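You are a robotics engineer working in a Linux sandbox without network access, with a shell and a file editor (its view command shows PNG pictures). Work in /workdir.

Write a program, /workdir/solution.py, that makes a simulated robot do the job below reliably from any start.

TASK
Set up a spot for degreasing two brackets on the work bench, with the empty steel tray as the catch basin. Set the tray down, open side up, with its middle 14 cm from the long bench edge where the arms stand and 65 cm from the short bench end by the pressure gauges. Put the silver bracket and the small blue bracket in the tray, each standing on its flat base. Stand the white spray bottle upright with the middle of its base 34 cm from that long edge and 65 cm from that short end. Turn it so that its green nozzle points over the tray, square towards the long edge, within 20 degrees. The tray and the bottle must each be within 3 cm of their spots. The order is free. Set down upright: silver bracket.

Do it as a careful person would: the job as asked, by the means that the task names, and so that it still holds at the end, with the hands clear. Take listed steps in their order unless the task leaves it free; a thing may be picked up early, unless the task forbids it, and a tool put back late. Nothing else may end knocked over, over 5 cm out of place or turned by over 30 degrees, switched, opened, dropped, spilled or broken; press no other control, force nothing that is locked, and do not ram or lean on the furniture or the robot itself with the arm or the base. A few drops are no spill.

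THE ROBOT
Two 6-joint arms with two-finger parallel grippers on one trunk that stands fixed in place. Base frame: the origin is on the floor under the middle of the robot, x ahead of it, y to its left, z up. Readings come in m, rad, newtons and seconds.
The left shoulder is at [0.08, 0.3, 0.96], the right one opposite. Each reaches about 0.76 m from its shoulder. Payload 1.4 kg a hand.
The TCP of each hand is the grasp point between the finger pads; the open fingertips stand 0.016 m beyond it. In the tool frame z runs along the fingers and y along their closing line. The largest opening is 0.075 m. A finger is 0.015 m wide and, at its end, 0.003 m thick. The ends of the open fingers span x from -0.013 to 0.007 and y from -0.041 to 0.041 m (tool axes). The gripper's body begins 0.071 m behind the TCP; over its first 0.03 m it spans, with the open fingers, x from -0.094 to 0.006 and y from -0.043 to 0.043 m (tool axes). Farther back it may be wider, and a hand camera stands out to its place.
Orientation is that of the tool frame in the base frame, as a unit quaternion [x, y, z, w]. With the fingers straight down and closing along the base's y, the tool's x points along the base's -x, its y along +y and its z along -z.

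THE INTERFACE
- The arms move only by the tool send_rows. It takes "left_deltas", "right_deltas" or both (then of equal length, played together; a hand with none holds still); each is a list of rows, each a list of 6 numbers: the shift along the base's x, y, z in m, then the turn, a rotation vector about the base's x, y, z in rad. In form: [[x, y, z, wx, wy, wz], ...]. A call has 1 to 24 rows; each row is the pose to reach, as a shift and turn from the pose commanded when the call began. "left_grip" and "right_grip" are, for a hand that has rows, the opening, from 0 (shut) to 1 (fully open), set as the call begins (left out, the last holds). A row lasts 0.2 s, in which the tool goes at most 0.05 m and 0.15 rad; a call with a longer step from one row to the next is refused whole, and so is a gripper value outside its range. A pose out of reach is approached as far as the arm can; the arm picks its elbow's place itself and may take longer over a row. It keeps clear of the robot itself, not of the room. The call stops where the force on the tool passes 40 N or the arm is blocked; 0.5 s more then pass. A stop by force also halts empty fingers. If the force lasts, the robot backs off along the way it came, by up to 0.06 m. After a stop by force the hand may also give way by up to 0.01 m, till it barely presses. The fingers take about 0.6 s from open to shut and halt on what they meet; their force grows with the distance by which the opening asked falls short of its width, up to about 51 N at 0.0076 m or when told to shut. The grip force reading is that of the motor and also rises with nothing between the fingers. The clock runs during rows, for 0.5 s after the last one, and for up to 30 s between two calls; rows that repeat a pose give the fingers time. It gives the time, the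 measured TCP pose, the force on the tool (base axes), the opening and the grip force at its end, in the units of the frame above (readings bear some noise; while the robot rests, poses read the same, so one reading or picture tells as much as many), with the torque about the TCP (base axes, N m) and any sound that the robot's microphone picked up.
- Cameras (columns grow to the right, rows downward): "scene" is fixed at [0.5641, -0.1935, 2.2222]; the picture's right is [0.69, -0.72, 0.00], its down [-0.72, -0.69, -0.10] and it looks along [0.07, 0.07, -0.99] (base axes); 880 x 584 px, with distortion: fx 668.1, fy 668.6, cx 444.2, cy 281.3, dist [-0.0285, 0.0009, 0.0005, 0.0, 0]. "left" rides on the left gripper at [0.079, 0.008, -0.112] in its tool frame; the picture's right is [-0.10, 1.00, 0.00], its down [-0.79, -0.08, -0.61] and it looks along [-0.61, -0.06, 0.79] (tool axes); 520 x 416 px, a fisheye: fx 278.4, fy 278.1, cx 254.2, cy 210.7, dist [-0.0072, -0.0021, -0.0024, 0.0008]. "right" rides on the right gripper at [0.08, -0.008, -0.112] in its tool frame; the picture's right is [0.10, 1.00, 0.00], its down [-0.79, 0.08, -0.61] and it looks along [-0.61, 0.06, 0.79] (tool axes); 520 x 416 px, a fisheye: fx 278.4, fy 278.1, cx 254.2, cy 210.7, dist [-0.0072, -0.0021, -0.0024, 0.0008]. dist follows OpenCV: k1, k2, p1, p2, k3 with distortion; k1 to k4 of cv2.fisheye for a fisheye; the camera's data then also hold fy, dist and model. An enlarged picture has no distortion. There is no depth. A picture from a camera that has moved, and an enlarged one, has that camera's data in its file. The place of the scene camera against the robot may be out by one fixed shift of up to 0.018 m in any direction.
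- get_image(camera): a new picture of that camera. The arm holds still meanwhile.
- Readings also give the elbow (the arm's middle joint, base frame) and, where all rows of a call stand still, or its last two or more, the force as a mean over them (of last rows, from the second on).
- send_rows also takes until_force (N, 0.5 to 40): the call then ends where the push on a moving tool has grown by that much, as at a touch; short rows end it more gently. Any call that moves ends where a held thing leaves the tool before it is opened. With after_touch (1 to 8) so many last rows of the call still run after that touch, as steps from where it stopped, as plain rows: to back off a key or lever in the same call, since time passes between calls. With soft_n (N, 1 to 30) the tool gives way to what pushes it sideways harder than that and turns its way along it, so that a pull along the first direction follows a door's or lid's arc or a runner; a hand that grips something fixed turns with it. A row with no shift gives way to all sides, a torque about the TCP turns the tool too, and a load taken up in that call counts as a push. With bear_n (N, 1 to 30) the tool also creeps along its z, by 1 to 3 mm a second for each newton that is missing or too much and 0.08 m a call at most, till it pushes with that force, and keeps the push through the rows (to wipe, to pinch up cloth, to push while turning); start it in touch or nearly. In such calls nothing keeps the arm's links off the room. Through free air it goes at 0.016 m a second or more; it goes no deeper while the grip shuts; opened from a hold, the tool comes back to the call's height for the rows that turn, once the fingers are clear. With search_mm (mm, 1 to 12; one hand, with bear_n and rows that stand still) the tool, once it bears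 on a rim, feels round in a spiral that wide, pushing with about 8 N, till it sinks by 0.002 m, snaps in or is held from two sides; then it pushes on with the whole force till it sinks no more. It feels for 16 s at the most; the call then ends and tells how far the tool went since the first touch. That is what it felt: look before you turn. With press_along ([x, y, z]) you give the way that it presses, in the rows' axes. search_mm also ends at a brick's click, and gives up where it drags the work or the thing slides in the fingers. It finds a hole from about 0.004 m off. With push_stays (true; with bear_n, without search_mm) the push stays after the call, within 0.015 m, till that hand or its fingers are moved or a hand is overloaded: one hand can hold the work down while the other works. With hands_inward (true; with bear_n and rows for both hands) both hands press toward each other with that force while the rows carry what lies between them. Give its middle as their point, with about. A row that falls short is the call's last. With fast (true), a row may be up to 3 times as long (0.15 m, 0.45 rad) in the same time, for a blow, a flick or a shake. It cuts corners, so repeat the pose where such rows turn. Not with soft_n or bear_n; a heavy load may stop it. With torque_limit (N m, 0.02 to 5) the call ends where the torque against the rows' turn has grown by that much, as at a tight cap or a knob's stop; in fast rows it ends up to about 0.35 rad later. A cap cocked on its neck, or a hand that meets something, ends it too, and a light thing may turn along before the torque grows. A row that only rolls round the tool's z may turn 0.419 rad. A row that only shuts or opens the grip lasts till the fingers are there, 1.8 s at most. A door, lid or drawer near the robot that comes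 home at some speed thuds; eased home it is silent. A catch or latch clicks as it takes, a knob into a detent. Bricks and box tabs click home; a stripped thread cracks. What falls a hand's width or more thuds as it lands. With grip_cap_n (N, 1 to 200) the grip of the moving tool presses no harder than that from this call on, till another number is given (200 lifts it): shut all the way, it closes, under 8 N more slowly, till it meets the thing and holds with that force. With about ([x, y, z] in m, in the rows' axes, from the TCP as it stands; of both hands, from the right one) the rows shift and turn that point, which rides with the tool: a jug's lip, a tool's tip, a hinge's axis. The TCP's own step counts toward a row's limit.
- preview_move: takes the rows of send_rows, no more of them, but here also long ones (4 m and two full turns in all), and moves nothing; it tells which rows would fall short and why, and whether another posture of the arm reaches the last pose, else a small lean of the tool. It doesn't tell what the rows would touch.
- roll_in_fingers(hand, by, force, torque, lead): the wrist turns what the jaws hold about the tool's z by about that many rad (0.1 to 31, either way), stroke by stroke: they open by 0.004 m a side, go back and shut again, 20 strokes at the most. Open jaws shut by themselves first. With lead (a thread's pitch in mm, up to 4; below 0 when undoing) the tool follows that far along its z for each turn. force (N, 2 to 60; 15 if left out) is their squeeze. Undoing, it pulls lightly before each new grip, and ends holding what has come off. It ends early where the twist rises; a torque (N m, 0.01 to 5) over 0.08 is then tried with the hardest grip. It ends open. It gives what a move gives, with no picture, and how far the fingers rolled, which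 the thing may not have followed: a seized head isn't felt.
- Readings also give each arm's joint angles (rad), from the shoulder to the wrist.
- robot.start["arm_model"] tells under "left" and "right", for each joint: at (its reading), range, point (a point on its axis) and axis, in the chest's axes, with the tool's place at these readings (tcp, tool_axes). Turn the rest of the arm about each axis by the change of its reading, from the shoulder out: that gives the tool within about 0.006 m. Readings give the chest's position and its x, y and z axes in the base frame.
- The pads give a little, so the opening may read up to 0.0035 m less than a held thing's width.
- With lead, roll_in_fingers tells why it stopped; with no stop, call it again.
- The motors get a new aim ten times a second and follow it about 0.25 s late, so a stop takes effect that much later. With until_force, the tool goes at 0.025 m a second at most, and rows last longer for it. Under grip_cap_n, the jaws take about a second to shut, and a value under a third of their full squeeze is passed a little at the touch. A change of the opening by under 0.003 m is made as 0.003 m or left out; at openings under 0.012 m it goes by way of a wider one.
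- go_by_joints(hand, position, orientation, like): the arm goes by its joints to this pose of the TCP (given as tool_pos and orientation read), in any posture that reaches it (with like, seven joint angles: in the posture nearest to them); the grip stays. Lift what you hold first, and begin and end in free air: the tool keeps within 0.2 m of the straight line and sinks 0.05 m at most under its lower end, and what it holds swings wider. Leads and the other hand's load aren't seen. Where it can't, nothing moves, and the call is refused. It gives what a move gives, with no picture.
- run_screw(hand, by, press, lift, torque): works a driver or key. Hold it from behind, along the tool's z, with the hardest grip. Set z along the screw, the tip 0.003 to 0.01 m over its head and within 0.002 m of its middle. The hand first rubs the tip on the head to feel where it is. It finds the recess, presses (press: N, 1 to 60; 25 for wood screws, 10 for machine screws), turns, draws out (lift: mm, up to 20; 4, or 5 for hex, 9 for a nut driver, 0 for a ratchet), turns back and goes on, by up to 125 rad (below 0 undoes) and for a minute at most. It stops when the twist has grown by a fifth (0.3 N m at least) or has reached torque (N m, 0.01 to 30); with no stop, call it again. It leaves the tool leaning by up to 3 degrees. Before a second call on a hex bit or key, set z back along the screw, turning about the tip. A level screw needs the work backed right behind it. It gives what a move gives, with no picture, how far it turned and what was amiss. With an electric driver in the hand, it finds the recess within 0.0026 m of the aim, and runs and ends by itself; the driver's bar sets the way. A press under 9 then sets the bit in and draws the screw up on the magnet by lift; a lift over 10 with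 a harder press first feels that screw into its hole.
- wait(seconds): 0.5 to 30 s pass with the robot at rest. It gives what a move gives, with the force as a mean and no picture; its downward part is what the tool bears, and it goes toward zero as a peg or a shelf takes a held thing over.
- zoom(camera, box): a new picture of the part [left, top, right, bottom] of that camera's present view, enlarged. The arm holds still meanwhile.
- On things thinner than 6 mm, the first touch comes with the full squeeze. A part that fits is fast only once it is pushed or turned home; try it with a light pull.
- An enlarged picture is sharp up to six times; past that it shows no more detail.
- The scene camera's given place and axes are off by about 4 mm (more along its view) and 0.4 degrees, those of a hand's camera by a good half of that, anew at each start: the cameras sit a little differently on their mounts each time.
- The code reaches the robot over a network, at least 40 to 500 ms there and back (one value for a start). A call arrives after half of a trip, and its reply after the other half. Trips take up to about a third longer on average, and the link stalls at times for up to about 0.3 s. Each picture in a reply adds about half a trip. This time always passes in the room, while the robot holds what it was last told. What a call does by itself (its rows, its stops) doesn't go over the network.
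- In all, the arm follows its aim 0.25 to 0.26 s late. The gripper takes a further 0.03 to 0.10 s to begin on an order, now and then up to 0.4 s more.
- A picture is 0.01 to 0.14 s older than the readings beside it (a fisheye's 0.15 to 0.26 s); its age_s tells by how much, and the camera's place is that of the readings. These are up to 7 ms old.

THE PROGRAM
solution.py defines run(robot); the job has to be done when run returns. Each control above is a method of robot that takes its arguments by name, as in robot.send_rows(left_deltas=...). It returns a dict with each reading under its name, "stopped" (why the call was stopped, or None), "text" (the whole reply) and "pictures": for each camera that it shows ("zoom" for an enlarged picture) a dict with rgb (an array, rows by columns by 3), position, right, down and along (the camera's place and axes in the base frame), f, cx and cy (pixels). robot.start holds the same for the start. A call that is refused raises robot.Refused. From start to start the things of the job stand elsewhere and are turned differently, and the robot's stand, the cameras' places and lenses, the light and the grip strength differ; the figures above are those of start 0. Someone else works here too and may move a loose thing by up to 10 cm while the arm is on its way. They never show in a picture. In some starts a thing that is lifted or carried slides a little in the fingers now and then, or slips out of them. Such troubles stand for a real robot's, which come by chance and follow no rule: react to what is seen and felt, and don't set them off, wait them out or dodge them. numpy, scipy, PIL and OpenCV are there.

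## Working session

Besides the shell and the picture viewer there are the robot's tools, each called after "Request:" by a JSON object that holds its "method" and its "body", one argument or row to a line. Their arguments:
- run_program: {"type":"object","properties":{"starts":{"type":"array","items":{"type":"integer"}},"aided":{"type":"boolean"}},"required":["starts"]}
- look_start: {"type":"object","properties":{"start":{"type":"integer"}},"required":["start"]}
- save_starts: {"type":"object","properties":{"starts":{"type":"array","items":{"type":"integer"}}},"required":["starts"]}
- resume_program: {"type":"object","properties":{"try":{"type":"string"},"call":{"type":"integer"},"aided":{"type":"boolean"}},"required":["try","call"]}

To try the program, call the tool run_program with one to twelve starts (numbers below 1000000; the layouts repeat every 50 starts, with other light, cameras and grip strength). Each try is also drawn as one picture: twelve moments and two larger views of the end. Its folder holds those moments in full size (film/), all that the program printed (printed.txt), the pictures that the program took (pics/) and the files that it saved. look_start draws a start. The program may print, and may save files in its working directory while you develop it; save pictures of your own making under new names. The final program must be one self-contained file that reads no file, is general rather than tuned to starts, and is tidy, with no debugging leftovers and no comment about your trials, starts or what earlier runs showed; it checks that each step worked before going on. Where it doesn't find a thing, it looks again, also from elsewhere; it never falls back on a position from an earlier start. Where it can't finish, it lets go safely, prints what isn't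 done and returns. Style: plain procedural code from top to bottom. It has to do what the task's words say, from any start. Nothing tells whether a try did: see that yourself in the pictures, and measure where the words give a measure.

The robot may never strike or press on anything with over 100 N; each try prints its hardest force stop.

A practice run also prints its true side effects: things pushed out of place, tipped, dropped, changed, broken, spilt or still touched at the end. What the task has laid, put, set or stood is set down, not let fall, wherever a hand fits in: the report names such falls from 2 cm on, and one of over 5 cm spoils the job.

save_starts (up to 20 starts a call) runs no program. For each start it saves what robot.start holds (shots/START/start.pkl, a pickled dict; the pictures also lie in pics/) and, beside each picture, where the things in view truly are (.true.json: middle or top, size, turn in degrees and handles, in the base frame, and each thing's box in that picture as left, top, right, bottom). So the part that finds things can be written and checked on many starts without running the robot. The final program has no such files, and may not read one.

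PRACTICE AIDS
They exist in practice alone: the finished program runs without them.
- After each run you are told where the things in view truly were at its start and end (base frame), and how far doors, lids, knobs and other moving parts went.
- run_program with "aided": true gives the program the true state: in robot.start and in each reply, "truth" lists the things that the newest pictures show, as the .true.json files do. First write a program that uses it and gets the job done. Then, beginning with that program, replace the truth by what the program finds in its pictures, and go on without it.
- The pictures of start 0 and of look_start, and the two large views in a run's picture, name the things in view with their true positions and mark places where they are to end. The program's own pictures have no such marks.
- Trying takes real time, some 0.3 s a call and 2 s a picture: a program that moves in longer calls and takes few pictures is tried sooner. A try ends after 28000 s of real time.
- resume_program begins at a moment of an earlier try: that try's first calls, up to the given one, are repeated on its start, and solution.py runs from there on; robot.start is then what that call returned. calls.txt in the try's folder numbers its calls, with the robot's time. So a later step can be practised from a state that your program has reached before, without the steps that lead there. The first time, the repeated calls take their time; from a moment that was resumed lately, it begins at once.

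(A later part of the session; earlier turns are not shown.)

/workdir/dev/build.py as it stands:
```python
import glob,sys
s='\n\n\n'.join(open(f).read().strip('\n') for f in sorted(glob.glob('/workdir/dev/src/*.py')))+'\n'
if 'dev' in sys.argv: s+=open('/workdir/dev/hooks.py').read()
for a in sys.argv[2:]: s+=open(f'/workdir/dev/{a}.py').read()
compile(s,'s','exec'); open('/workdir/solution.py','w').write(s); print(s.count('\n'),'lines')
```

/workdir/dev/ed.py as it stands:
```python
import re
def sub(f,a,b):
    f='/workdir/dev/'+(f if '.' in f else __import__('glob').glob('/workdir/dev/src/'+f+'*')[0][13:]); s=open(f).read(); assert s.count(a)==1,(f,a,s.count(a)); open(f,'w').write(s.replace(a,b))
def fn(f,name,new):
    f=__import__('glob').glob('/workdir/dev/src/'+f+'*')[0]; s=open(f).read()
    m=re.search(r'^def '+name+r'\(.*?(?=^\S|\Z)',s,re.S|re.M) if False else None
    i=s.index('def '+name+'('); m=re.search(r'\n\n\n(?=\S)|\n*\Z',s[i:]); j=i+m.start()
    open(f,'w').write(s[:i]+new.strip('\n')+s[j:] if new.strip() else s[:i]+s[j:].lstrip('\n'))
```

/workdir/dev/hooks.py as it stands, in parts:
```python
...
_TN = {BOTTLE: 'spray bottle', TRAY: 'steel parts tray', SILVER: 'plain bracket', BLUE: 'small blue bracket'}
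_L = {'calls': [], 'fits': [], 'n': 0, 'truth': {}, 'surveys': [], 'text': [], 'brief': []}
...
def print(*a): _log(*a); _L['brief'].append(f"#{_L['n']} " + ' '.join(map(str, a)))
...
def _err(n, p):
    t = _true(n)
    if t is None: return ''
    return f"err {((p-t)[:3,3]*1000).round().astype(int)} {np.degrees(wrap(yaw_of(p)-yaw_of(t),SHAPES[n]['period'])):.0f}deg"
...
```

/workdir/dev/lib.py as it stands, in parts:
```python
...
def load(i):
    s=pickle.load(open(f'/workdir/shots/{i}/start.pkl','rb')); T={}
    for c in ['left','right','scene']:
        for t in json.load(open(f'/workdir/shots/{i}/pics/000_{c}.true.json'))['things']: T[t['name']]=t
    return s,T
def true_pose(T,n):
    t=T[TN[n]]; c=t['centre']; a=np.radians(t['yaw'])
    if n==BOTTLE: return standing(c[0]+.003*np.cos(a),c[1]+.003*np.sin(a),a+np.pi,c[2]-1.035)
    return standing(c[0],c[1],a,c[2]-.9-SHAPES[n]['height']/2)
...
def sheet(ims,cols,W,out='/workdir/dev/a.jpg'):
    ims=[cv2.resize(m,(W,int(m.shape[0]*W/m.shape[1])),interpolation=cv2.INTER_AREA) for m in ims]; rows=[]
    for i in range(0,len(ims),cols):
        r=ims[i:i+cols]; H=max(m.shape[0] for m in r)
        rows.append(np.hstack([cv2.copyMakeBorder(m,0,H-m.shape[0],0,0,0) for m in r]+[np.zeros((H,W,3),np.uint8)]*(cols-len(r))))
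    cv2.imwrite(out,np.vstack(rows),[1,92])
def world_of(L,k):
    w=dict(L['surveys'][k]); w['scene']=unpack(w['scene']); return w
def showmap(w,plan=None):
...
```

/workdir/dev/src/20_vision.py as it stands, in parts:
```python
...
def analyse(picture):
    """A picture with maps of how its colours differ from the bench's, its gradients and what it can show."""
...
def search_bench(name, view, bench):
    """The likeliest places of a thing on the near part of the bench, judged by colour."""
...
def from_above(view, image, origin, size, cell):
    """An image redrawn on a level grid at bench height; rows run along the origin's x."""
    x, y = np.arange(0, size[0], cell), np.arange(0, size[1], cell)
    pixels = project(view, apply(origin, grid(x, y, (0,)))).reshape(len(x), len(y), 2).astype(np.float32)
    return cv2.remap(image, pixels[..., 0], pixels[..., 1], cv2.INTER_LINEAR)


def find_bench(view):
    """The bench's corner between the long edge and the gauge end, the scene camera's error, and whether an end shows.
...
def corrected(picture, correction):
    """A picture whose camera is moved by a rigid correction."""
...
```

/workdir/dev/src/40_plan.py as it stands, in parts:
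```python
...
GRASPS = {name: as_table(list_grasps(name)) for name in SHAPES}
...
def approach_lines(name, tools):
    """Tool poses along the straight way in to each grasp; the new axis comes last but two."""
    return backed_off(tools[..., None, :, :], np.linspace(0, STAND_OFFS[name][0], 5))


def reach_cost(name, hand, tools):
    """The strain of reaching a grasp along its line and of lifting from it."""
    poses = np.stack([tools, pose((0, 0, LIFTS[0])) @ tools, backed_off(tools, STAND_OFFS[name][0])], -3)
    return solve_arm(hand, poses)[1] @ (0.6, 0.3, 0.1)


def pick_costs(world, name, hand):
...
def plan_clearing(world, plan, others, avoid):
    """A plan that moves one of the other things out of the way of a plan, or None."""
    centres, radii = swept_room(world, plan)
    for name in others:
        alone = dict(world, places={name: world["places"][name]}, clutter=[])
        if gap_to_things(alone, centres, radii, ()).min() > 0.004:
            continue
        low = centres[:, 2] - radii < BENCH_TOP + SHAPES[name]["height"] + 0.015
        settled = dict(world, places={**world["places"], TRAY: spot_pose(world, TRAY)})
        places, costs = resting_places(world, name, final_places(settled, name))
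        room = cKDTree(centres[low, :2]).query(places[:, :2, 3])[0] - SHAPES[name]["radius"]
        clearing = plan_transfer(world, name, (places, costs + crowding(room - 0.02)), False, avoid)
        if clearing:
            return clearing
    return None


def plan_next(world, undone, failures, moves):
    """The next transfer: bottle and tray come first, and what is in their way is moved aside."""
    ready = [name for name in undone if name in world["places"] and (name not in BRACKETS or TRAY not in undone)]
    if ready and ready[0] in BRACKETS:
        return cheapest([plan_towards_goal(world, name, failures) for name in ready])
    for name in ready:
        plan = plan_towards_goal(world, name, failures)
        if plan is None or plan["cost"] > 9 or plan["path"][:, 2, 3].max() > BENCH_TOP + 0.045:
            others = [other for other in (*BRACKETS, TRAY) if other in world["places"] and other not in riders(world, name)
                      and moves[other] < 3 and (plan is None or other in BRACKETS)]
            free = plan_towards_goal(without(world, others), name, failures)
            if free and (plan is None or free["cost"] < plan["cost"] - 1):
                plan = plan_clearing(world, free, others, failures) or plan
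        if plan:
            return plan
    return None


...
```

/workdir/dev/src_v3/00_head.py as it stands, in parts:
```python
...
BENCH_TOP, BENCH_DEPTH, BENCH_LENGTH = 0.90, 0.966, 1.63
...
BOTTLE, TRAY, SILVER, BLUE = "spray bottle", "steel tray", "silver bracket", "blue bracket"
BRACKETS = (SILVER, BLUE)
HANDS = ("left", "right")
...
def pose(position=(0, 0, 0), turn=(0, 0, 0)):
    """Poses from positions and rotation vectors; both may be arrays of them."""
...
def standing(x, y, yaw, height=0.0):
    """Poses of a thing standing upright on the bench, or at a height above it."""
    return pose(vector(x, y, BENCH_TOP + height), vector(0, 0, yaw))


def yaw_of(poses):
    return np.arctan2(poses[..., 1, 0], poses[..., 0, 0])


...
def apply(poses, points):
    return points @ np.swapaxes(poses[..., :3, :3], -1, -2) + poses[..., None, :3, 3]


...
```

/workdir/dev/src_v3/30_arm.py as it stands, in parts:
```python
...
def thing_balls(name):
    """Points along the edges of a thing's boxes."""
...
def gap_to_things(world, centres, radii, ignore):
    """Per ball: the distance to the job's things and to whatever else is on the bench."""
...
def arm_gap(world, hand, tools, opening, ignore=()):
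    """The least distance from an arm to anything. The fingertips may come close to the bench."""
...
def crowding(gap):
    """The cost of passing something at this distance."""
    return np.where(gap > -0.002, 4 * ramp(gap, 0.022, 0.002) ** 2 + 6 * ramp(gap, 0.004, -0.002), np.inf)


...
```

```bash
cd /workdir/dev; cat > t_plan2.py <<'E'
from lib import *
import os
from collections import Counter
def desc(p,w):
    return f"{p['name'][:3]}{p['hand'][0].upper()}{'' if p['final'] else '~'}{p['cost']:.0f}" + (f"^{(p['path'][:,2,3].max()-.9)*1000:.0f}" if p['path'][:,2,3].max()>.95 else '') + (f"(g{GRASPS[p['name']]['costs'][p['index']]:.0f})" if p['name'] in BRACKETS and GRASPS[p['name']]['costs'][p['index']]>3 else '')
D={}
for d in sorted(glob.glob('/workdir/runs/0*_start*')):
    if int(os.path.basename(d)[:3])>=14 and os.path.exists(d+'/log.pkl') and int(os.path.basename(d)[:3])!=15: D[int(d.split('start')[-1])%50]=d
for i in sorted(D)[int(sys.argv[1])::2]:
    L=pickle.load(open(D[i]+'/log.pkl','rb'))
    if not L['surveys']: continue
    w=world_of(L,0); o=[]; undone=[BOTTLE,TRAY,SILVER,BLUE]; moves=Counter()
    for k in range(12):
        p=plan_next(w,undone,[],moves)
        if p is None: o.append('NONE'); break
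        o.append(desc(p,w)); w['places'][p['name']]=p['target']; moves[p['name']]+=1
        if p['final']: undone.remove(p['name'])
        if not undone: break
    print(i,' '.join(o),flush=True)
E
(OMP_NUM_THREADS=1 python t_plan2.py 0 > p1.txt 2>&1 & OMP_NUM_THREADS=1 python t_plan2.py 1 > p2.txt 2>&1; wait); sort -n p1.txt p2.txt
```

```text
1 sprR0 silL~9 bluL~9 steL3 bluL3 silL~6 silR3
2 sprR0 steL3 bluR2 silL2
3 sprR0 steL2 bluR2 silL1
4 sprR0 steL5 bluR2 silL4
6 sprR0 steL2 bluL3 silL~6 silR3
7 sprR2 bluR~13(g4) steL~10 steR2 bluR1 silL~9 silR1
8 sprR0 silL~7 bluL~10 steL6 silL1 bluL1
9 sprR0 bluR~11(g4) steL9 bluR1 silL~7 silR1
10 sprR2 steL~12 steR5 silL~6 silR1 bluL~9 bluR1
11 sprR0 steL9 silR1 bluR5
12 sprR0 steL4 silL4 bluL~8 bluR2
13 sprR0 steL5 bluR1 silL4
14 sprR0 steL~10 steR2 silL~6 silR1 bluL~6 bluR1
15 sprR0 steL3 bluL1 silL1
16 sprR0 steL2 silR1 bluL2
17 sprR2 bluR~15(g6) steL~10 steR2 bluR1 silL~8 silR1
18 sprR0 bluL~8 steL~9 steR3 bluR2 silL~6 silR1
19 sprR0 silR~6 bluL~7 steL4 silR1 bluL2
20 sprR0 bluR~6 steR5 bluR1 silL~6 silR2
21 sprR0 steL8 bluR1 silL~9 silR1
22 sprR0 steL3 silR1 bluL2
23 sprR3 steL~11 steR2 bluL~6 bluR1 silL~9 silR1
24 sprR0 steR6 silR2 bluR6
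25 sprR0 bluL~8 steL5 bluL3 silL~6 silR2
26 sprR0 bluR~6 steR4 bluR1 silR2
27 sprR0 steL3 silR2 bluL2
28 sprR0 bluR~15(g5) steL~10 steR3 bluR1 silL~6 silR1
29 sprR0 steL3 bluR2 silL2
30 sprR0 steL4 silR2 bluL2
31 sprR0 silR~6 steL~13 steR3 silR1 bluR1
32 sprR0 steL3 bluR1 silL2
33 sprR0 bluR~14(g6) steL~9 steR2 bluR1 silL5
34 sprR2 bluR~6 steR7 bluR1 silR4
35 sprR0 steL6 bluR1 silR2
36 sprR3 steL~10 steR2 bluL~6 bluR1 silL~6 silR1
37 sprR0 steL9 bluR1 silL~6 silR1
38 sprR0 bluR~5 steL~10 steR2 bluR1 silL~6 silR1
39 sprR0 steL~8 steR1 bluR3 silL5
```

```bash
cd /workdir/dev; python - <<'E'
from ed import *
sub('40','''    """A plan that moves one of the other things out of the way of a plan, or None."""''','''    """A plan that moves one of the other things out of the way of a plan, or at least into easier reach; or None."""''')
sub('40','''(places, costs + crowding(room - 0.02))''','''(places, costs + np.minimum(crowding(room - 0.02), 5))''')
E
cp p1.txt q1.txt; cp p2.txt q2.txt
(OMP_NUM_THREADS=1 python t_plan2.py 0 > p1.txt 2>&1 & OMP_NUM_THREADS=1 python t_plan2.py 1 > p2.txt 2>&1; wait); diff <(sort -n q1.txt q2.txt) <(sort -n p1.txt p2.txt)
```

```text
6c6
< 7 sprR2 bluR~13(g4) steL~10 steR2 bluR1 silL~9 silR1
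---
> 7 sprR2 bluL~11 steL~10 steR3 bluR1 silL~9 silR1
8,9c8,9
< 9 sprR0 bluR~11(g4) steL9 bluR1 silL~7 silR1
< 10 sprR2 steL~12 steR5 silL~6 silR1 bluL~9 bluR1
---
> 9 sprR0 silL~12 bluL~11 steL9 silR1 bluR1
> 10 sprR2 bluL~15 bluR~6 steL~10 steR2 bluR1 silL~6 silR1
16c16
< 17 sprR2 bluR~15(g6) steL~10 steR2 bluR1 silL~8 silR1
---
> 17 sprR2 bluL~13 bluR~6 steL~10 steR2 bluR1 silL~8 silR1
22c22
< 23 sprR3 steL~11 steR2 bluL~6 bluR1 silL~9 silR1
---
> 23 sprR3 silL~16 silR~6 steL~11 steR2 silR1 bluL~6 bluR1
27c27
< 28 sprR0 bluR~15(g5) steL~10 steR3 bluR1 silL~6 silR1
---
> 28 sprR0 silL~12 silR~5 steL~10 steR2 silR1 bluL~6 bluR1
32c32
< 33 sprR0 bluR~14(g6) steL~9 steR2 bluR1 silL5
---
> 33 sprR0 bluL~12 steL~9 steR2 bluR2 silL5
```

```bash
cd /workdir/dev; python - <<'E'
from ed import *
sub('40','''        if plan is None or plan["cost"] > 9 or plan["path"][:, 2, 3].max() > BENCH_TOP + 0.045:
''','''        cost = np.inf if plan is None or plan["path"][:, 2, 3].max() > BENCH_TOP + 0.045 else plan["cost"]
        if cost > 9:
''')
sub('40','''                plan = plan_clearing(world, free, others, failures) or plan
''','''                clearing = plan_clearing(world, free, others, failures)
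                plan = clearing if clearing and clearing["cost"] < cost else plan
''')
E
(OMP_NUM_THREADS=1 python t_plan2.py 0 > p1.txt 2>&1 & OMP_NUM_THREADS=1 python t_plan2.py 1 > p2.txt 2>&1; wait); diff <(sort -n q1.txt q2.txt) <(sort -n p1.txt p2.txt)
```

```text
6c6
< 7 sprR2 bluR~13(g4) steL~10 steR2 bluR1 silL~9 silR1
---
> 7 sprR2 steL~11 steR2 bluR8(g4) silL~9 silR1
8c8
< 9 sprR0 bluR~11(g4) steL9 bluR1 silL~7 silR1
---
> 9 sprR0 steL10 silL~7 silR1 bluL~6 bluR1
16c16
< 17 sprR2 bluR~15(g6) steL~10 steR2 bluR1 silL~8 silR1
---
> 17 sprR2 steL~11 steR2 silL~8 silR1 bluL~8 bluR1
27c27
< 28 sprR0 bluR~15(g5) steL~10 steR3 bluR1 silL~6 silR1
---
> 28 sprR0 silL~12 silR~5 steL~10 steR2 silR1 bluL~6 bluR1
32c32
< 33 sprR0 bluR~14(g6) steL~9 steR2 bluR1 silL5
---
> 33 sprR0 bluL~12 steL~9 steR2 bluR2 silL5
```

```bash
cd /workdir/dev; cat > m_hide.py <<'E'

_find = find
_H = {}
def find(world, view, name):
    if 'name' not in _H:
        t = _L['truth'][_TN[TRAY]]['centre']; _H['name'] = {0.686: SILVER, 0.635: BLUE, 0.7: TRAY, 0.568: BOTTLE}[round(t[0], 3)]
    if view['camera'] == 'scene' and name == _H['name'] and (name == SILVER or world['moves'][name] == 0) and _L['n'] < 330:
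        return None
    r = _find(world, view, name)
    if view['camera'] != 'scene': print('FOUND', name[:4], r is not None and _err(name, r))
    return r
E
python build.py dev m_hide
```

```text
1713 lines
```

Request:
{"method": "run_program", "body": {
  "starts": [77,79,82,85],
  "aided": true
}}

```text
start 77: the program ran to its end; ended at 371 s after 252 calls; force stops 0; side effects: none; picture: runs/023_start77/film.png
truly, at the start (base frame, m): steel parts tray middle [0.686, 0.227, 0.911], turned -90.0 degrees; work bench front top [0.46, -0.03, 0.9], turned -90.0 degrees; plain bracket middle [0.425, 0.189, 0.919], turned -118.0 degrees; parts tray top [0.686, 0.227, 0.903], turned -90.0 degrees; small blue bracket middle [0.509, 0.186, 0.919], turned 40.0 degrees; spray bottle middle [0.558, -0.005, 1.035], turned 50.0 degrees; work bench top [0.85, -0.38, 0.9], turned -90.0 degrees; hose offcut middle [0.575, 0.53, 0.905], turned -90.0 degrees; spray bottle trigger middle [0.535, -0.033, 1.125], turned to -0.0 degrees (shut 0.0, open 20.0)
truly, at the end (base frame, m): steel parts tray middle [0.472, -0.2, 0.911], turned -90.0 degrees; work bench front top [0.46, -0.03, 0.9], turned -90.0 degrees; plain bracket middle [0.469, -0.248, 0.923], turned 179.0 degrees; parts tray top [0.472, -0.2, 0.903], turned -90.0 degrees; small blue bracket middle [0.468, -0.155, 0.923], turned -30.0 degrees; spray bottle middle [0.668, -0.193, 1.035], turned 1.0 degrees; work bench top [0.85, -0.38, 0.9], turned -90.0 degrees; hose offcut middle [0.575, 0.53, 0.905], turned -90.0 degrees
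truly, parts that move: spray bottle trigger turns from 0 (shut) to 20 (open) degrees: -0 at the start, -0 to -0 on the way, -0 at the end; lift platen slides from 0 (shut) to 100 (open) mm: 100 at the start, 100 to 100 on the way, 100 at the end; air vent button slides from 0 (shut) to 3 (open) mm: -0 at the start, -0 to -0 on the way, -0 at the end; air start button slides from 0 (shut) to 3 (open) mm: -0 at the start, -0 to -0 on the way, -0 at the end; pusher slides from 0 (shut) to 112 (open) mm: 0 at the start, 0 to 0 on the way, 0 at the end; clamp jaw slides from 0 (shut) to 58 (open) mm: 0 at the start, 0 to 0 on the way, 0 at the end; lift lever turns from -25 (shut) to 25 (open) degrees: 25 at the start, 25 to 25 on the way, 25 at the end
#12 LOOKOUT left | #13 FOUND silv err [7 6 0] 2deg | #15 spot [-1.  7.] | #15 spray  r FIN c0 p100 h0 | #52 LOOKOUT left | #53 FOUND silv err [7 6 0] 2deg | #55 steel  l FIN c3 p50 h42 | #99 LOOKOUT left | #100 FOUND silv err [ 7 17  0] 1deg | #102 silver r FIN c2 p52 h42 | #153 LOOKOUT left | #156 FOUND silv False | #164 LOOKOUT right | #174 FOUND silv err [2 2 0] 1deg | #177 blue b l FIN c2 p45 h42 | #226 LOOKOUT left | #228 FOUND silv False | #235 LOOKOUT right | #242 FOUND silv False | #249 LOOKOUT left | #250 FOUND silv err [3 0 0] 2deg | #252 The job is done. | #252 OK T2 B7 1deg

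start 79: the program ran to its end; ended at 256 s after 190 calls; force stops 0; side effects: none; picture: runs/023_start79/film.png
truly, at the start (base frame, m): steel parts tray middle [0.635, 0.198, 0.911], turned -90.0 degrees; work bench front top [0.46, -0.03, 0.9], turned -90.0 degrees; plain bracket middle [0.521, 0.267, 0.919], turned -145.0 degrees; parts tray top [0.635, 0.198, 0.903], turned -90.0 degrees; small blue bracket middle [0.418, 0.095, 0.919], turned -70.0 degrees; spray bottle middle [0.551, -0.016, 1.035], turned 50.0 degrees; work bench top [0.85, -0.38, 0.9], turned -90.0 degrees; hose offcut middle [0.581, 0.53, 0.905], turned -90.0 degrees; spray bottle trigger middle [0.528, -0.044, 1.125], turned to -0.0 degrees (shut 0.0, open 20.0)
truly, at the end (base frame, m): steel parts tray middle [0.47, -0.199, 0.911], turned -91.0 degrees; work bench front top [0.46, -0.03, 0.9], turned -90.0 degrees; plain bracket middle [0.469, -0.158, 0.923], turned 149.0 degrees; parts tray top [0.47, -0.199, 0.903], turned -91.0 degrees; small blue bracket middle [0.463, -0.245, 0.923], turned -177.0 degrees; spray bottle middle [0.668, -0.193, 1.035], turned 2.0 degrees; work bench top [0.85, -0.38, 0.9], turned -90.0 degrees; hose offcut middle [0.581, 0.53, 0.905], turned -90.0 degrees; spray bottle trigger middle [0.632, -0.194, 1.125], turned to -0.0 degrees (shut 0.0, open 20.0)
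truly, parts that move: spray bottle trigger turns from 0 (shut) to 20 (open) degrees: -0 at the start, -0 to -0 on the way, -0 at the end; lift platen slides from 0 (shut) to 100 (open) mm: 100 at the start, 100 to 100 on the way, 100 at the end; air vent button slides from 0 (shut) to 3 (open) mm: -0 at the start, -0 to -0 on the way, -0 at the end; air start button slides from 0 (shut) to 3 (open) mm: -0 at the start, -0 to -0 on the way, -0 at the end; pusher slides from 0 (shut) to 112 (open) mm: 0 at the start, 0 to 0 on the way, 0 at the end; clamp jaw slides from 0 (shut) to 58 (open) mm: 0 at the start, 0 to 0 on the way, 0 at the end; lift lever turns from -25 (shut) to 25 (open) degrees: 25 at the start, 25 to 25 on the way, 25 at the end
#12 LOOKOUT left | #13 FOUND blue err [-5 -1  0] -3deg | #15 spot [16. 14.] | #15 spray  r FIN c0 p100 h0 | #50 LOOKOUT left | #51 FOUND blue err [-4 -1  0] -3deg | #53 steel  l FIN c3 p44 h42 | #94 LOOKOUT left | #95 FOUND blue err [-1 -1  0] 0deg | #97 blue b r FIN c3 p45 h42 | #144 silver l FIN c2 p45 h42 | #190 The job is done. | #190 OK T1 B7 2deg

start 82: the program ran to its end; ended at 285 s after 187 calls; force stops 0; side effects: none; picture: runs/023_start82/film.png
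truly, at the start (base frame, m): steel parts tray middle [0.7, 0.229, 0.911], turned -90.0 degrees; work bench front top [0.51, -0.03, 0.9], turned -90.0 degrees; plain bracket middle [0.436, 0.2, 0.919], turned 156.0 degrees; parts tray top [0.7, 0.229, 0.903], turned -90.0 degrees; small blue bracket middle [0.448, 0.121, 0.919], turned -140.0 degrees; spray bottle middle [0.563, 0.056, 1.035], turned 50.0 degrees; work bench top [0.9, -0.38, 0.9], turned -90.0 degrees; hose offcut middle [0.64, 0.53, 0.905], turned -90.0 degrees; spray bottle trigger middle [0.54, 0.028, 1.125], turned to -0.0 degrees (shut 0.0, open 20.0)
truly, at the end (base frame, m): steel parts tray middle [0.519, -0.196, 0.911], turned -90.0 degrees; work bench front top [0.51, -0.03, 0.9], turned -90.0 degrees; plain bracket middle [0.518, -0.152, 0.923], turned 149.0 degrees; parts tray top [0.519, -0.196, 0.903], turned -90.0 degrees; small blue bracket middle [0.519, -0.243, 0.923], turned -179.0 degrees; spray bottle middle [0.717, -0.194, 1.035], turned 0.0 degrees; work bench top [0.9, -0.38, 0.9], turned -90.0 degrees
truly, parts that move: spray bottle trigger turns from 0 (shut) to 20 (open) degrees: -0 at the start, -0 to -0 on the way, -0 at the end; lift platen slides from 0 (shut) to 100 (open) mm: 100 at the start, 100 to 100 on the way, 100 at the end; air vent button slides from 0 (shut) to 3 (open) mm: -0 at the start, -0 to -0 on the way, -0 at the end; air start button slides from 0 (shut) to 3 (open) mm: -0 at the start, -0 to -0 on the way, -0 at the end; pusher slides from 0 (shut) to 112 (open) mm: 0 at the start, 0 to 0 on the way, 0 at the end; clamp jaw slides from 0 (shut) to 58 (open) mm: 0 at the start, 0 to 0 on the way, 0 at the end; lift lever turns from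 -25 (shut) to 25 (open) degrees: 25 at the start, 25 to 25 on the way, 25 at the end
#12 LOOKOUT left | #13 FOUND stee err [-9 -1  0] -0deg | #15 spot [-4.  7.] | #15 spray  r FIN c0 p100 h0 | #44 LIFT 3.3 | #54 LOOKOUT left | #57 FOUND stee err [-11  -3   0] -0deg | #59 steel  l FIN c3 p50 h42 | #98 blue b r FIN c1 p45 h42 | #142 silver l FIN c2 p52 h42 | #187 The job is done. | #187 OK T4 B6 0deg

start 85: the program ran to its end; ended at 436 s after 281 calls; force stops 0; side effects: none; picture: runs/023_start85/film.png
truly, at the start (base frame, m): steel parts tray middle [0.568, 0.225, 0.911], turned -90.0 degrees; work bench front top [0.51, -0.08, 0.9], turned -90.0 degrees; plain bracket middle [0.399, 0.114, 0.919], turned 97.0 degrees; parts tray top [0.568, 0.225, 0.903], turned -90.0 degrees; small blue bracket middle [0.518, 0.036, 0.919], turned -145.0 degrees; spray bottle middle [0.627, 0.002, 1.035], turned 50.0 degrees; work bench top [0.9, -0.43, 0.9], turned -90.0 degrees; hose offcut middle [0.603, 0.48, 0.905], turned -90.0 degrees
truly, at the end (base frame, m): steel parts tray middle [0.519, -0.246, 0.911], turned -104.0 degrees; work bench front top [0.51, -0.08, 0.9], turned -90.0 degrees; plain bracket middle [0.508, -0.291, 0.923], turned -14.0 degrees; parts tray top [0.519, -0.246, 0.903], turned -104.0 degrees; small blue bracket middle [0.528, -0.207, 0.923], turned -165.0 degrees; spray bottle middle [0.718, -0.241, 1.035], turned 6.0 degrees; work bench top [0.9, -0.43, 0.9], turned -90.0 degrees; hose offcut middle [0.603, 0.48, 0.905], turned -90.0 degrees
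truly, parts that move: spray bottle trigger turns from 0 (shut) to 20 (open) degrees: -0 at the start, -0 to -0 on the way, -0 at the end; air vent button slides from 0 (shut) to 3 (open) mm: -0 at the start, -0 to -0 on the way, -0 at the end; air start button slides from 0 (shut) to 3 (open) mm: -0 at the start, -0 to -0 on the way, -0 at the end; lift platen slides from 0 (shut) to 100 (open) mm: 100 at the start, 100 to 100 on the way, 100 at the end; line gauge needle turns from 0 (shut) to 270 (open) degrees: -0 at the start, -0 to -0 on the way, -0 at the end; pusher slides from 0 (shut) to 112 (open) mm: 0 at the start, 0 to 0 on the way, 0 at the end; clamp jaw slides from 0 (shut) to 58 (open) mm: 0 at the start, 0 to 0 on the way, 0 at the end; lift lever turns from -25 (shut) to 25 (open) degrees: 25 at the start, 25 to 25 on the way, 25 at the end
#12 LOOKOUT left | #16 FOUND spra False | #23 LOOKOUT right | #24 FOUND spra False | #31 LOOKOUT left | #33 FOUND spra False | #39 LOOKOUT right | #41 FOUND spra err [14  6  0] -2deg | #42 spot [2. 7.] | #42 spray  r FIN c0 p100 h0 | #74 silver r rel c6 p35 h16 | #122 steel  l FIN c7 p50 h16 | #138 The steel tray wasn't set down as planned: stopped in row 5 (left hand): the held thing left the tool; the commanded pose is now the measured one. | #143 steel  l FIN c9 p54 h42 | #183 silver r FIN c1 p24 h42 | #232 blue b r FIN c1 p35 h42 | #281 The job is done. | #281 OK T4 B9 6deg
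```

```bash
cd /workdir/dev; python - <<'E'
from lib import *
import os,re
seen=set()
for d in sorted(glob.glob('/workdir/runs/0*_start*')):
    if not os.path.exists(d+'/log.txt'): continue
    state=''; 
    for l in open(d+'/log.txt'):
        m=re.match(r'\s+(pick_up|carry|set_down|let_go|survey) #',l)
        if m: state=m.group(1)
        m=re.search(r'TRUE #(\d+) (.*?) \[(.*?)\] yaw.*moved \[(.*?)\] (\S+)',l)
        if m and state in('pick_up','survey'):
            v=np.array(m.group(4).split(),float)
            if np.hypot(*v[:2])>24:
                k=(d.split('start')[-1],m.group(2),tuple(v.round(-1)))
                if k not in seen: seen.add(k); print(os.path.basename(d),state,m.group(1),m.group(2),m.group(3),v,m.group(5))
E
python -c "import scipy,numpy,cv2;print(scipy.__version__,numpy.__version__,cv2.__version__)"; python -m pyflakes --version
```

```text
009_start0 pick_up 39 steel parts tray 0.671, 0.242, 0.911 [-38. -29.   0.] 0.0
009_start1 pick_up 76 small blue bracket 0.559, 0.07, 0.919 [ 15. -71.   0.] 4.0
009_start5 pick_up 138 plain bracket 0.547, -0.506, 0.919 [  4. -75.   0.] 2.0
014_start10 pick_up 139 plain bracket 0.603, -0.061, 0.919 [ 71. -36.   0.] 0.0
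014_start2 pick_up 126 plain bracket 0.55, 0.397, 0.919 [ 4. 96.  0.] 17.0
014_start9 pick_up 105 small blue bracket 0.626, 0.144, 0.919 [40. 35.  0.] 3.0
016_start33 pick_up 146 steel parts tray 0.583, 0.282, 0.911 [-56.   8.   0.] -1.0
017_start14 pick_up 44 steel parts tray 0.724, 0.167, 0.911 [ 21. -72.   0.] 0.0
017_start15 pick_up 80 steel parts tray 0.664, 0.247, 0.911 [-18. -48.   0.] 0.0
017_start18 pick_up 256 plain bracket 0.491, -0.296, 0.923 [26. 44.  0.] -3.0
018_start19 pick_up 44 plain bracket 0.39, 0.12, 0.919 [-14. -51.   0.] 6.0
018_start22 pick_up 85 plain bracket 0.404, 0.149, 0.919 [ 23. -53.   0.] -21.0
019_start72 pick_up 168 steel parts tray 0.455, -0.182, 0.916 [-19.  18.   5.] -14.0
019_start74 pick_up 42 steel parts tray 0.559, 0.233, 0.911 [47. -8.  0.] 1.0
019_start74 pick_up 44 steel parts tray 0.601, 0.226, 0.911 [33. -5.  0.] 0.0
020_start74 pick_up 246 small blue bracket 0.469, 0.238, 0.919 [ 74. -48.   0.] 0.0
021_start27 pick_up 134 plain bracket 0.44, -0.418, 0.919 [-23. -43.   0.] 0.0
021_start27 pick_up 135 plain bracket 0.424, -0.45, 0.919 [-16. -32.   0.] 2.0
021_start28 pick_up 127 small blue bracket 0.553, -0.048, 0.919 [75. 19.  0.] -1.0
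021_start35 pick_up 88 small blue bracket 0.501, -0.023, 0.919 [-17. -59.   0.] -1.0
022_start37 pick_up 46 steel parts tray 0.687, 0.272, 0.911 [ 6. 70.  0.] 0.0
022_start38 pick_up 128 small blue bracket 0.411, -0.565, 0.919 [-14. -88.   0.] -1.0
1.16.1 2.3.5 4.12.0
python3.13: No module named pyflakes
```

```bash
cd /workdir/dev; cat > t_fuzz.py <<'E'
from lib import *
import os,traceback
from collections import Counter
def desc(p,w):
    return f"{p['name'][:3]}{p['hand'][0].upper()}{'' if p['final'] else '~'}{p['cost']:.0f}" + (f"^{(p['path'][:,2,3].max()-.9)*1000:.0f}" if p['path'][:,2,3].max()>.95 else '') + (f"(g{GRASPS[p['name']]['costs'][p['index']]:.0f})" if p['name'] in BRACKETS and GRASPS[p['name']]['costs'][p['index']]>3 else '')
D={}
for d in sorted(glob.glob('/workdir/runs/0*_start*')):
    if 14<=int(os.path.basename(d)[:3])<23 and os.path.exists(d+'/log.pkl') and int(os.path.basename(d)[:3])!=15: D[int(d.split('start')[-1])%50]=d
def setup(seed):
    rng=np.random.default_rng(seed); i=rng.choice(sorted(D)); L=pickle.load(open(D[i]+'/log.pkl','rb')); return rng,i,world_of(L,0),rng.choice(4,p=[.2,.4,.2,.2])
def sim(seed,stop=False):
    rng,i,w,which=setup(seed); target=[BOTTLE,TRAY,SILVER,BLUE][which]; o=[]; undone=[BOTTLE,TRAY,SILVER,BLUE]; moves=Counter(); done=False
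    for k in range(14):
        p=plan_next(w,undone,[],moves)
        if p is None:
            o.append('NONE')
            break
        if p['name']==target and not done:
            done=True
            for _ in range(50):
                a=rng.uniform(0,6.28); r=rng.uniform(.04,.1); q=pose((r*np.cos(a),r*np.sin(a),0))@w['places'][target]@pose(turn=(0,0,rng.normal()*.15))
                pts=apply(q,thing_balls(target))
                if gap_to_things(w,pts,0.0,(target,)).min()>.01 and apply(np.linalg.inv(w['bench']),pts)[:,0].min()>0.01: break
            else: continue
            w['places'][target]=q; o.append(f'[{q[0,3]:.2f},{q[1,3]:.2f}]'); continue
        o.append(desc(p,w)); w['places'][p['name']]=p['target']; moves[p['name']]+=1
        if p['final']: undone.remove(p['name'])
        if not undone: break
    else: o.append('LOOP')
    return i,o,w,undone,moves
if __name__=='__main__':
  for seed in range(int(sys.argv[1]),int(sys.argv[2])):
    try: i,o,*_=sim(seed); print(seed,i,' '.join(o),flush=True)
    except Exception: print(seed,'EXC',traceback.format_exc(),flush=True)
E
(OMP_NUM_THREADS=1 timeout 560 python t_fuzz.py 0 100 > p1.txt 2>&1 & OMP_NUM_THREADS=1 timeout 560 python t_fuzz.py 100 200 > p2.txt 2>&1; wait); cat p1.txt p2.txt | wc -l; cat p1.txt p2.txt | grep -E "NONE|EXC|LOOP|Error|\^|\(g([5-9]|1)"
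```

```text
188
10 31 sprR0 silR~6 [0.79,0.09] NONE
11 7 sprR2 [0.63,0.18] bluR~14(g6) steL~10 steR2 bluR1 silL~9 silR1
100 31 sprR0 silR~6 [0.73,0.07] NONE
108 1 sprR0 [0.42,0.32] bluL~10 steL3 silL3 bluL~6 bluR6^56
116 10 sprR2 steL~12 steR5 silL~6 silR1 [0.78,0.06] NONE
178 23 [0.78,0.06] silL~16 silR~6 bluL~11 bluR~7 steL~10 steR2 silR1 bluR1 NONE
```

```bash
cd /workdir/dev; cat > t_f2.py <<'E'
from t_fuzz import *
ims=[]
for seed in (100,10):
    i,o,w,undone,moves=sim(seed); T=w['places'][TRAY]; print(seed,o,T[:2,3],np.degrees(yaw_of(T)))
    G=GRASPS[TRAY]; t=T@G['tools']
    for h in HANDS:
        rc=reach_cost(TRAY,h,t); pc=pick_costs(w,TRAY,h); print(h,'reach',np.isfinite(rc).sum(),'free',np.isfinite(pc).sum(),np.sort(pc)[:5])
        ok=np.flatnonzero(np.isfinite(rc))
        for k in ok[:6]: print('   ',G['tools'][k][:3,3],G['openings'][k],round(np.degrees(np.arctan2(G['tools'][k][2,0],-G['tools'][k][2,2]))),rc[k].round(1),arm_gap(w,h,approach_lines(TRAY,t[k]),G['openings'][k]))
    ims.append(showmap(w))
cv2.imwrite('a.jpg',np.vstack(ims))
E
python t_f2.py
```

```text
100 ['sprR0', 'silR~6', '[0.73,0.07]', 'NONE'] [0.728 0.075] 81.80202835503883
left reach 14 free 0 [inf inf inf inf inf]
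    [0.097 0.018 0.024] 0.036 -54 1.8 [-0.012 -0.012 -0.012 -0.012 -0.012]
    [0.097 0.018 0.024] 0.024 -54 1.8 [-0.008 -0.004 -0.007 -0.008 -0.008]
    [0.097 0.018 0.025] 0.036 -57 0.7 [-0.012 -0.012 -0.012 -0.012 -0.007]
    [0.097 0.018 0.025] 0.024 -57 0.7 [-0.007 -0.008 -0.008 -0.005 -0.005]
    [0.097 0.031 0.024] 0.036 -54 0.6 [-0.012 -0.012 -0.012 -0.012 -0.004]
    [0.097 0.031 0.024] 0.024 -54 0.6 [-0.004 -0.008 -0.008 -0.004 -0.002]
right reach 0 free 0 [inf inf inf inf inf]
10 ['sprR0', 'silR~6', '[0.79,0.09]', 'NONE'] [0.792 0.095] 97.43792503736105
left reach 0 free 0 [inf inf inf inf inf]
right reach 0 free 0 [inf inf inf inf inf]
```

View /workdir/dev/a.jpg

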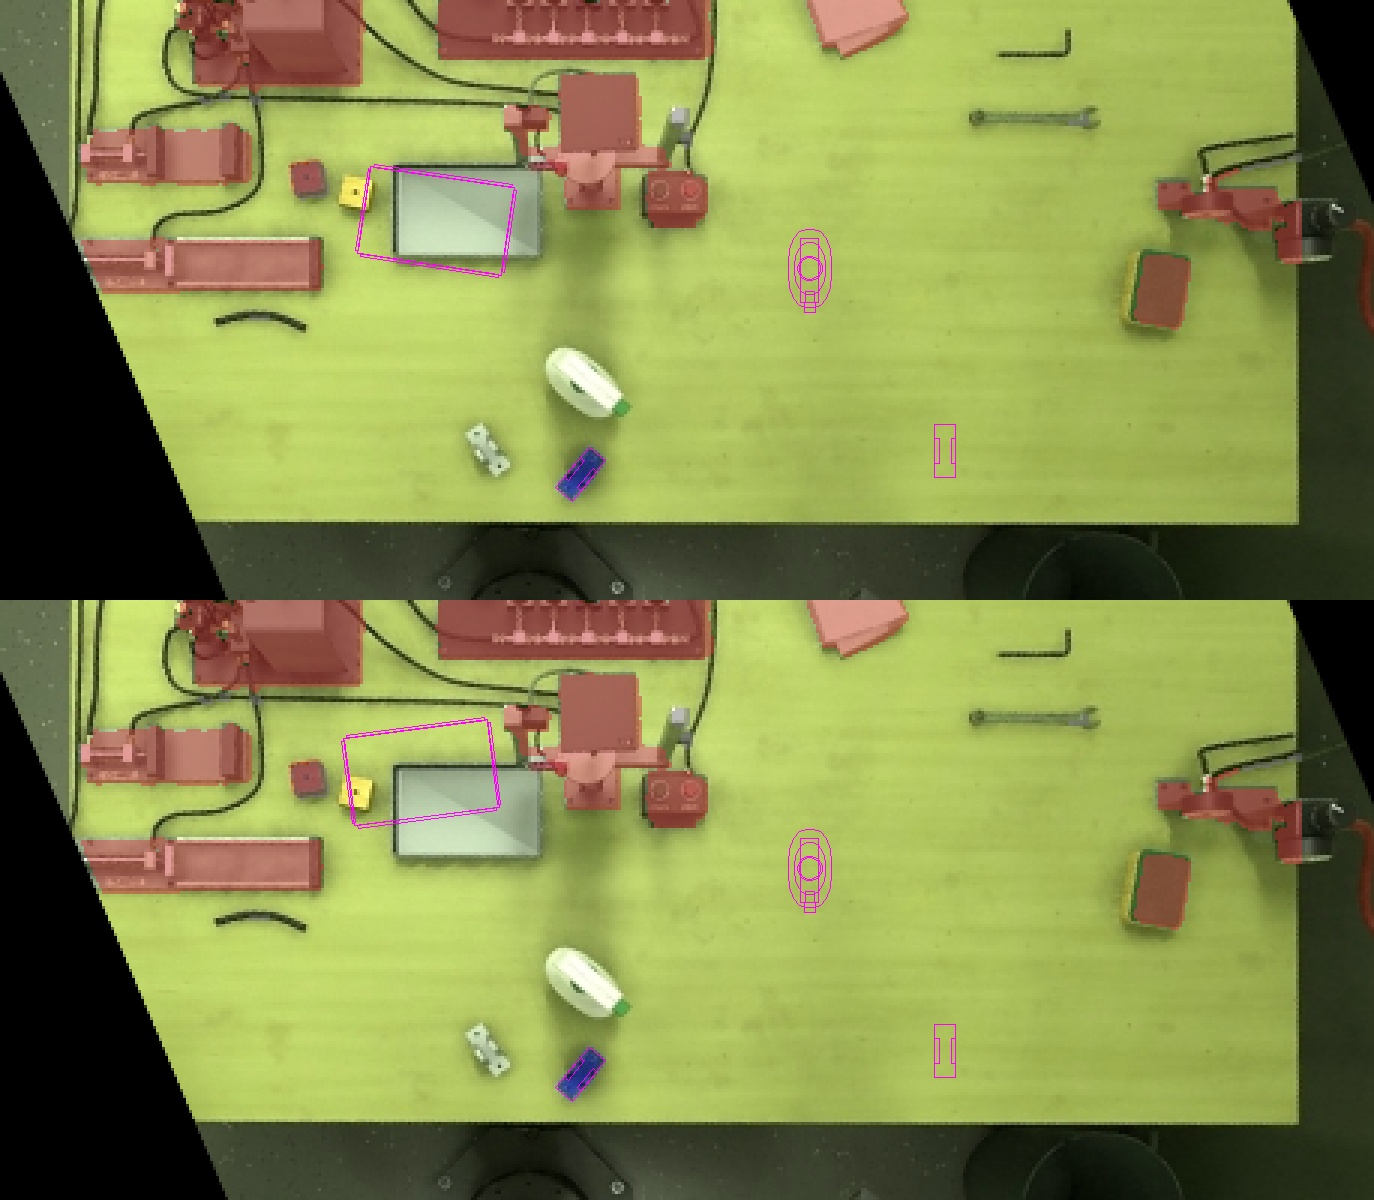

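```bash
cd /workdir/dev; python - <<'E'
from lib import *
ims=[]
for i in range(0,40):
    s,T=load(i); v=analyse(s['pictures']['scene']); b,C,es=find_bench(v); fx,fy,_=T['work bench front']['top']; tb=standing(fx-.13,fy-.815,0)
    v=corrected(v,C); tp=true_pose(T,BLUE); e=search_bench(BLUE,v,b)[0]; v=corrected(v,pose(np.r_[(tp-e)[:2,3],0]))
    log=np.log(cv2.GaussianBlur(v['rgb'].astype(np.float32),(0,0),.7)+8); yellow=(log[...,0]+log[...,1])/2-log[...,2]; red=log[...,0]-log[...,1]
    o=tb@pose((.3,1.1,0)); sz=(.3,.3)
    Y,R,Th,B=(from_above(v,m.astype(np.float32),o,sz,.002) for m in (yellow,red,v['thing'],v['bench']))
    by,br=np.median(yellow[v['bench']>.9]),np.median(red[v['bench']>.9]); Ys=cv2.blur(Y,(9,9)); k=np.unravel_index(Ys.argmax(),Y.shape)
    full=from_above(v,yellow,tb@pose((.02,.02,0)),(.6,1.59),.004); fb=from_above(v,v['bench'].astype(np.float32),tb@pose((.02,.02,0)),(.6,1.59),.004)>.5
    if i%3==0: print(i,'bench',by.round(2),br.round(2),'block',(Ys[k]-by).round(2),(cv2.blur(R,(9,9))[k]-br).round(2),'thing',cv2.blur(Th,(9,9))[k].round(2),'at',np.array(k)*.002+(.3,1.1),'bench pct',(np.percentile(full[fb],[90,99,99.5])-by).round(2))
    if i%5==0:
        ims.append(from_above(v,v['rgb'],tb,(.7,1.63),.003)[::-1,::-1,::-1].copy()); ims.append(cv2.cvtColor(np.clip(from_above(v,yellow-by,tb,(.7,1.63),.003)*400,0,255).astype(np.uint8)[::-1,::-1].copy(),cv2.COLOR_GRAY2BGR))
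sheet(ims[:10],2,544)
E
```

```text
0 bench 0.66 -0.07 block 0.5 0.12 thing 0.01 at [0.408 1.23 ] bench pct [0.04 0.07 0.08]
3 bench 0.66 -0.05 block 0.68 0.12 thing 0.02 at [0.408 1.23 ] bench pct [0.04 0.08 0.09]
6 bench 0.58 -0.15 block 0.45 0.12 thing 0.02 at [0.42  1.232] bench pct [0.04 0.07 0.1 ]
9 bench 0.6 -0.07 block 0.19 0.1 thing 0.0 at [0.422 1.236] bench pct [0.05 0.1  0.11]
12 bench 0.65 -0.1 block 0.64 0.12 thing 0.02 at [0.386 1.232] bench pct [0.04 0.07 0.08]
15 bench 0.62 -0.09 block 0.55 0.12 thing 0.01 at [0.4   1.234] bench pct [0.05 0.08 0.1 ]
18 bench 0.64 -0.09 block 0.25 0.7 thing 0.85 at [0.434 1.298] bench pct [0.06 0.1  0.12]
21 bench 0.6 -0.12 block 0.51 0.12 thing 0.0 at [0.382 1.232] bench pct [0.04 0.08 0.09]
24 bench 0.67 -0.05 block 0.18 0.06 thing 0.0 at [0.382 1.238] bench pct [0.05 0.08 0.1 ]
27 bench 0.65 -0.06 block 0.29 0.11 thing 0.0 at [0.402 1.236] bench pct [0.06 0.09 0.12]
30 bench 0.63 -0.07 block 0.53 0.12 thing 0.01 at [0.394 1.234] bench pct [0.04 0.07 0.08]
33 bench 0.62 -0.07 block 0.55 0.11 thing 0.02 at [0.412 1.23 ] bench pct [0.04 0.06 0.07]
36 bench 0.6 -0.1 block 0.48 0.12 thing 0.0 at [0.38  1.236] bench pct [0.04 0.08 0.1 ]
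39 bench 0.56 -0.12 block 0.47 0.1 thing 0.0 at [0.38 1.23] bench pct [0.04 0.08 0.09]
```

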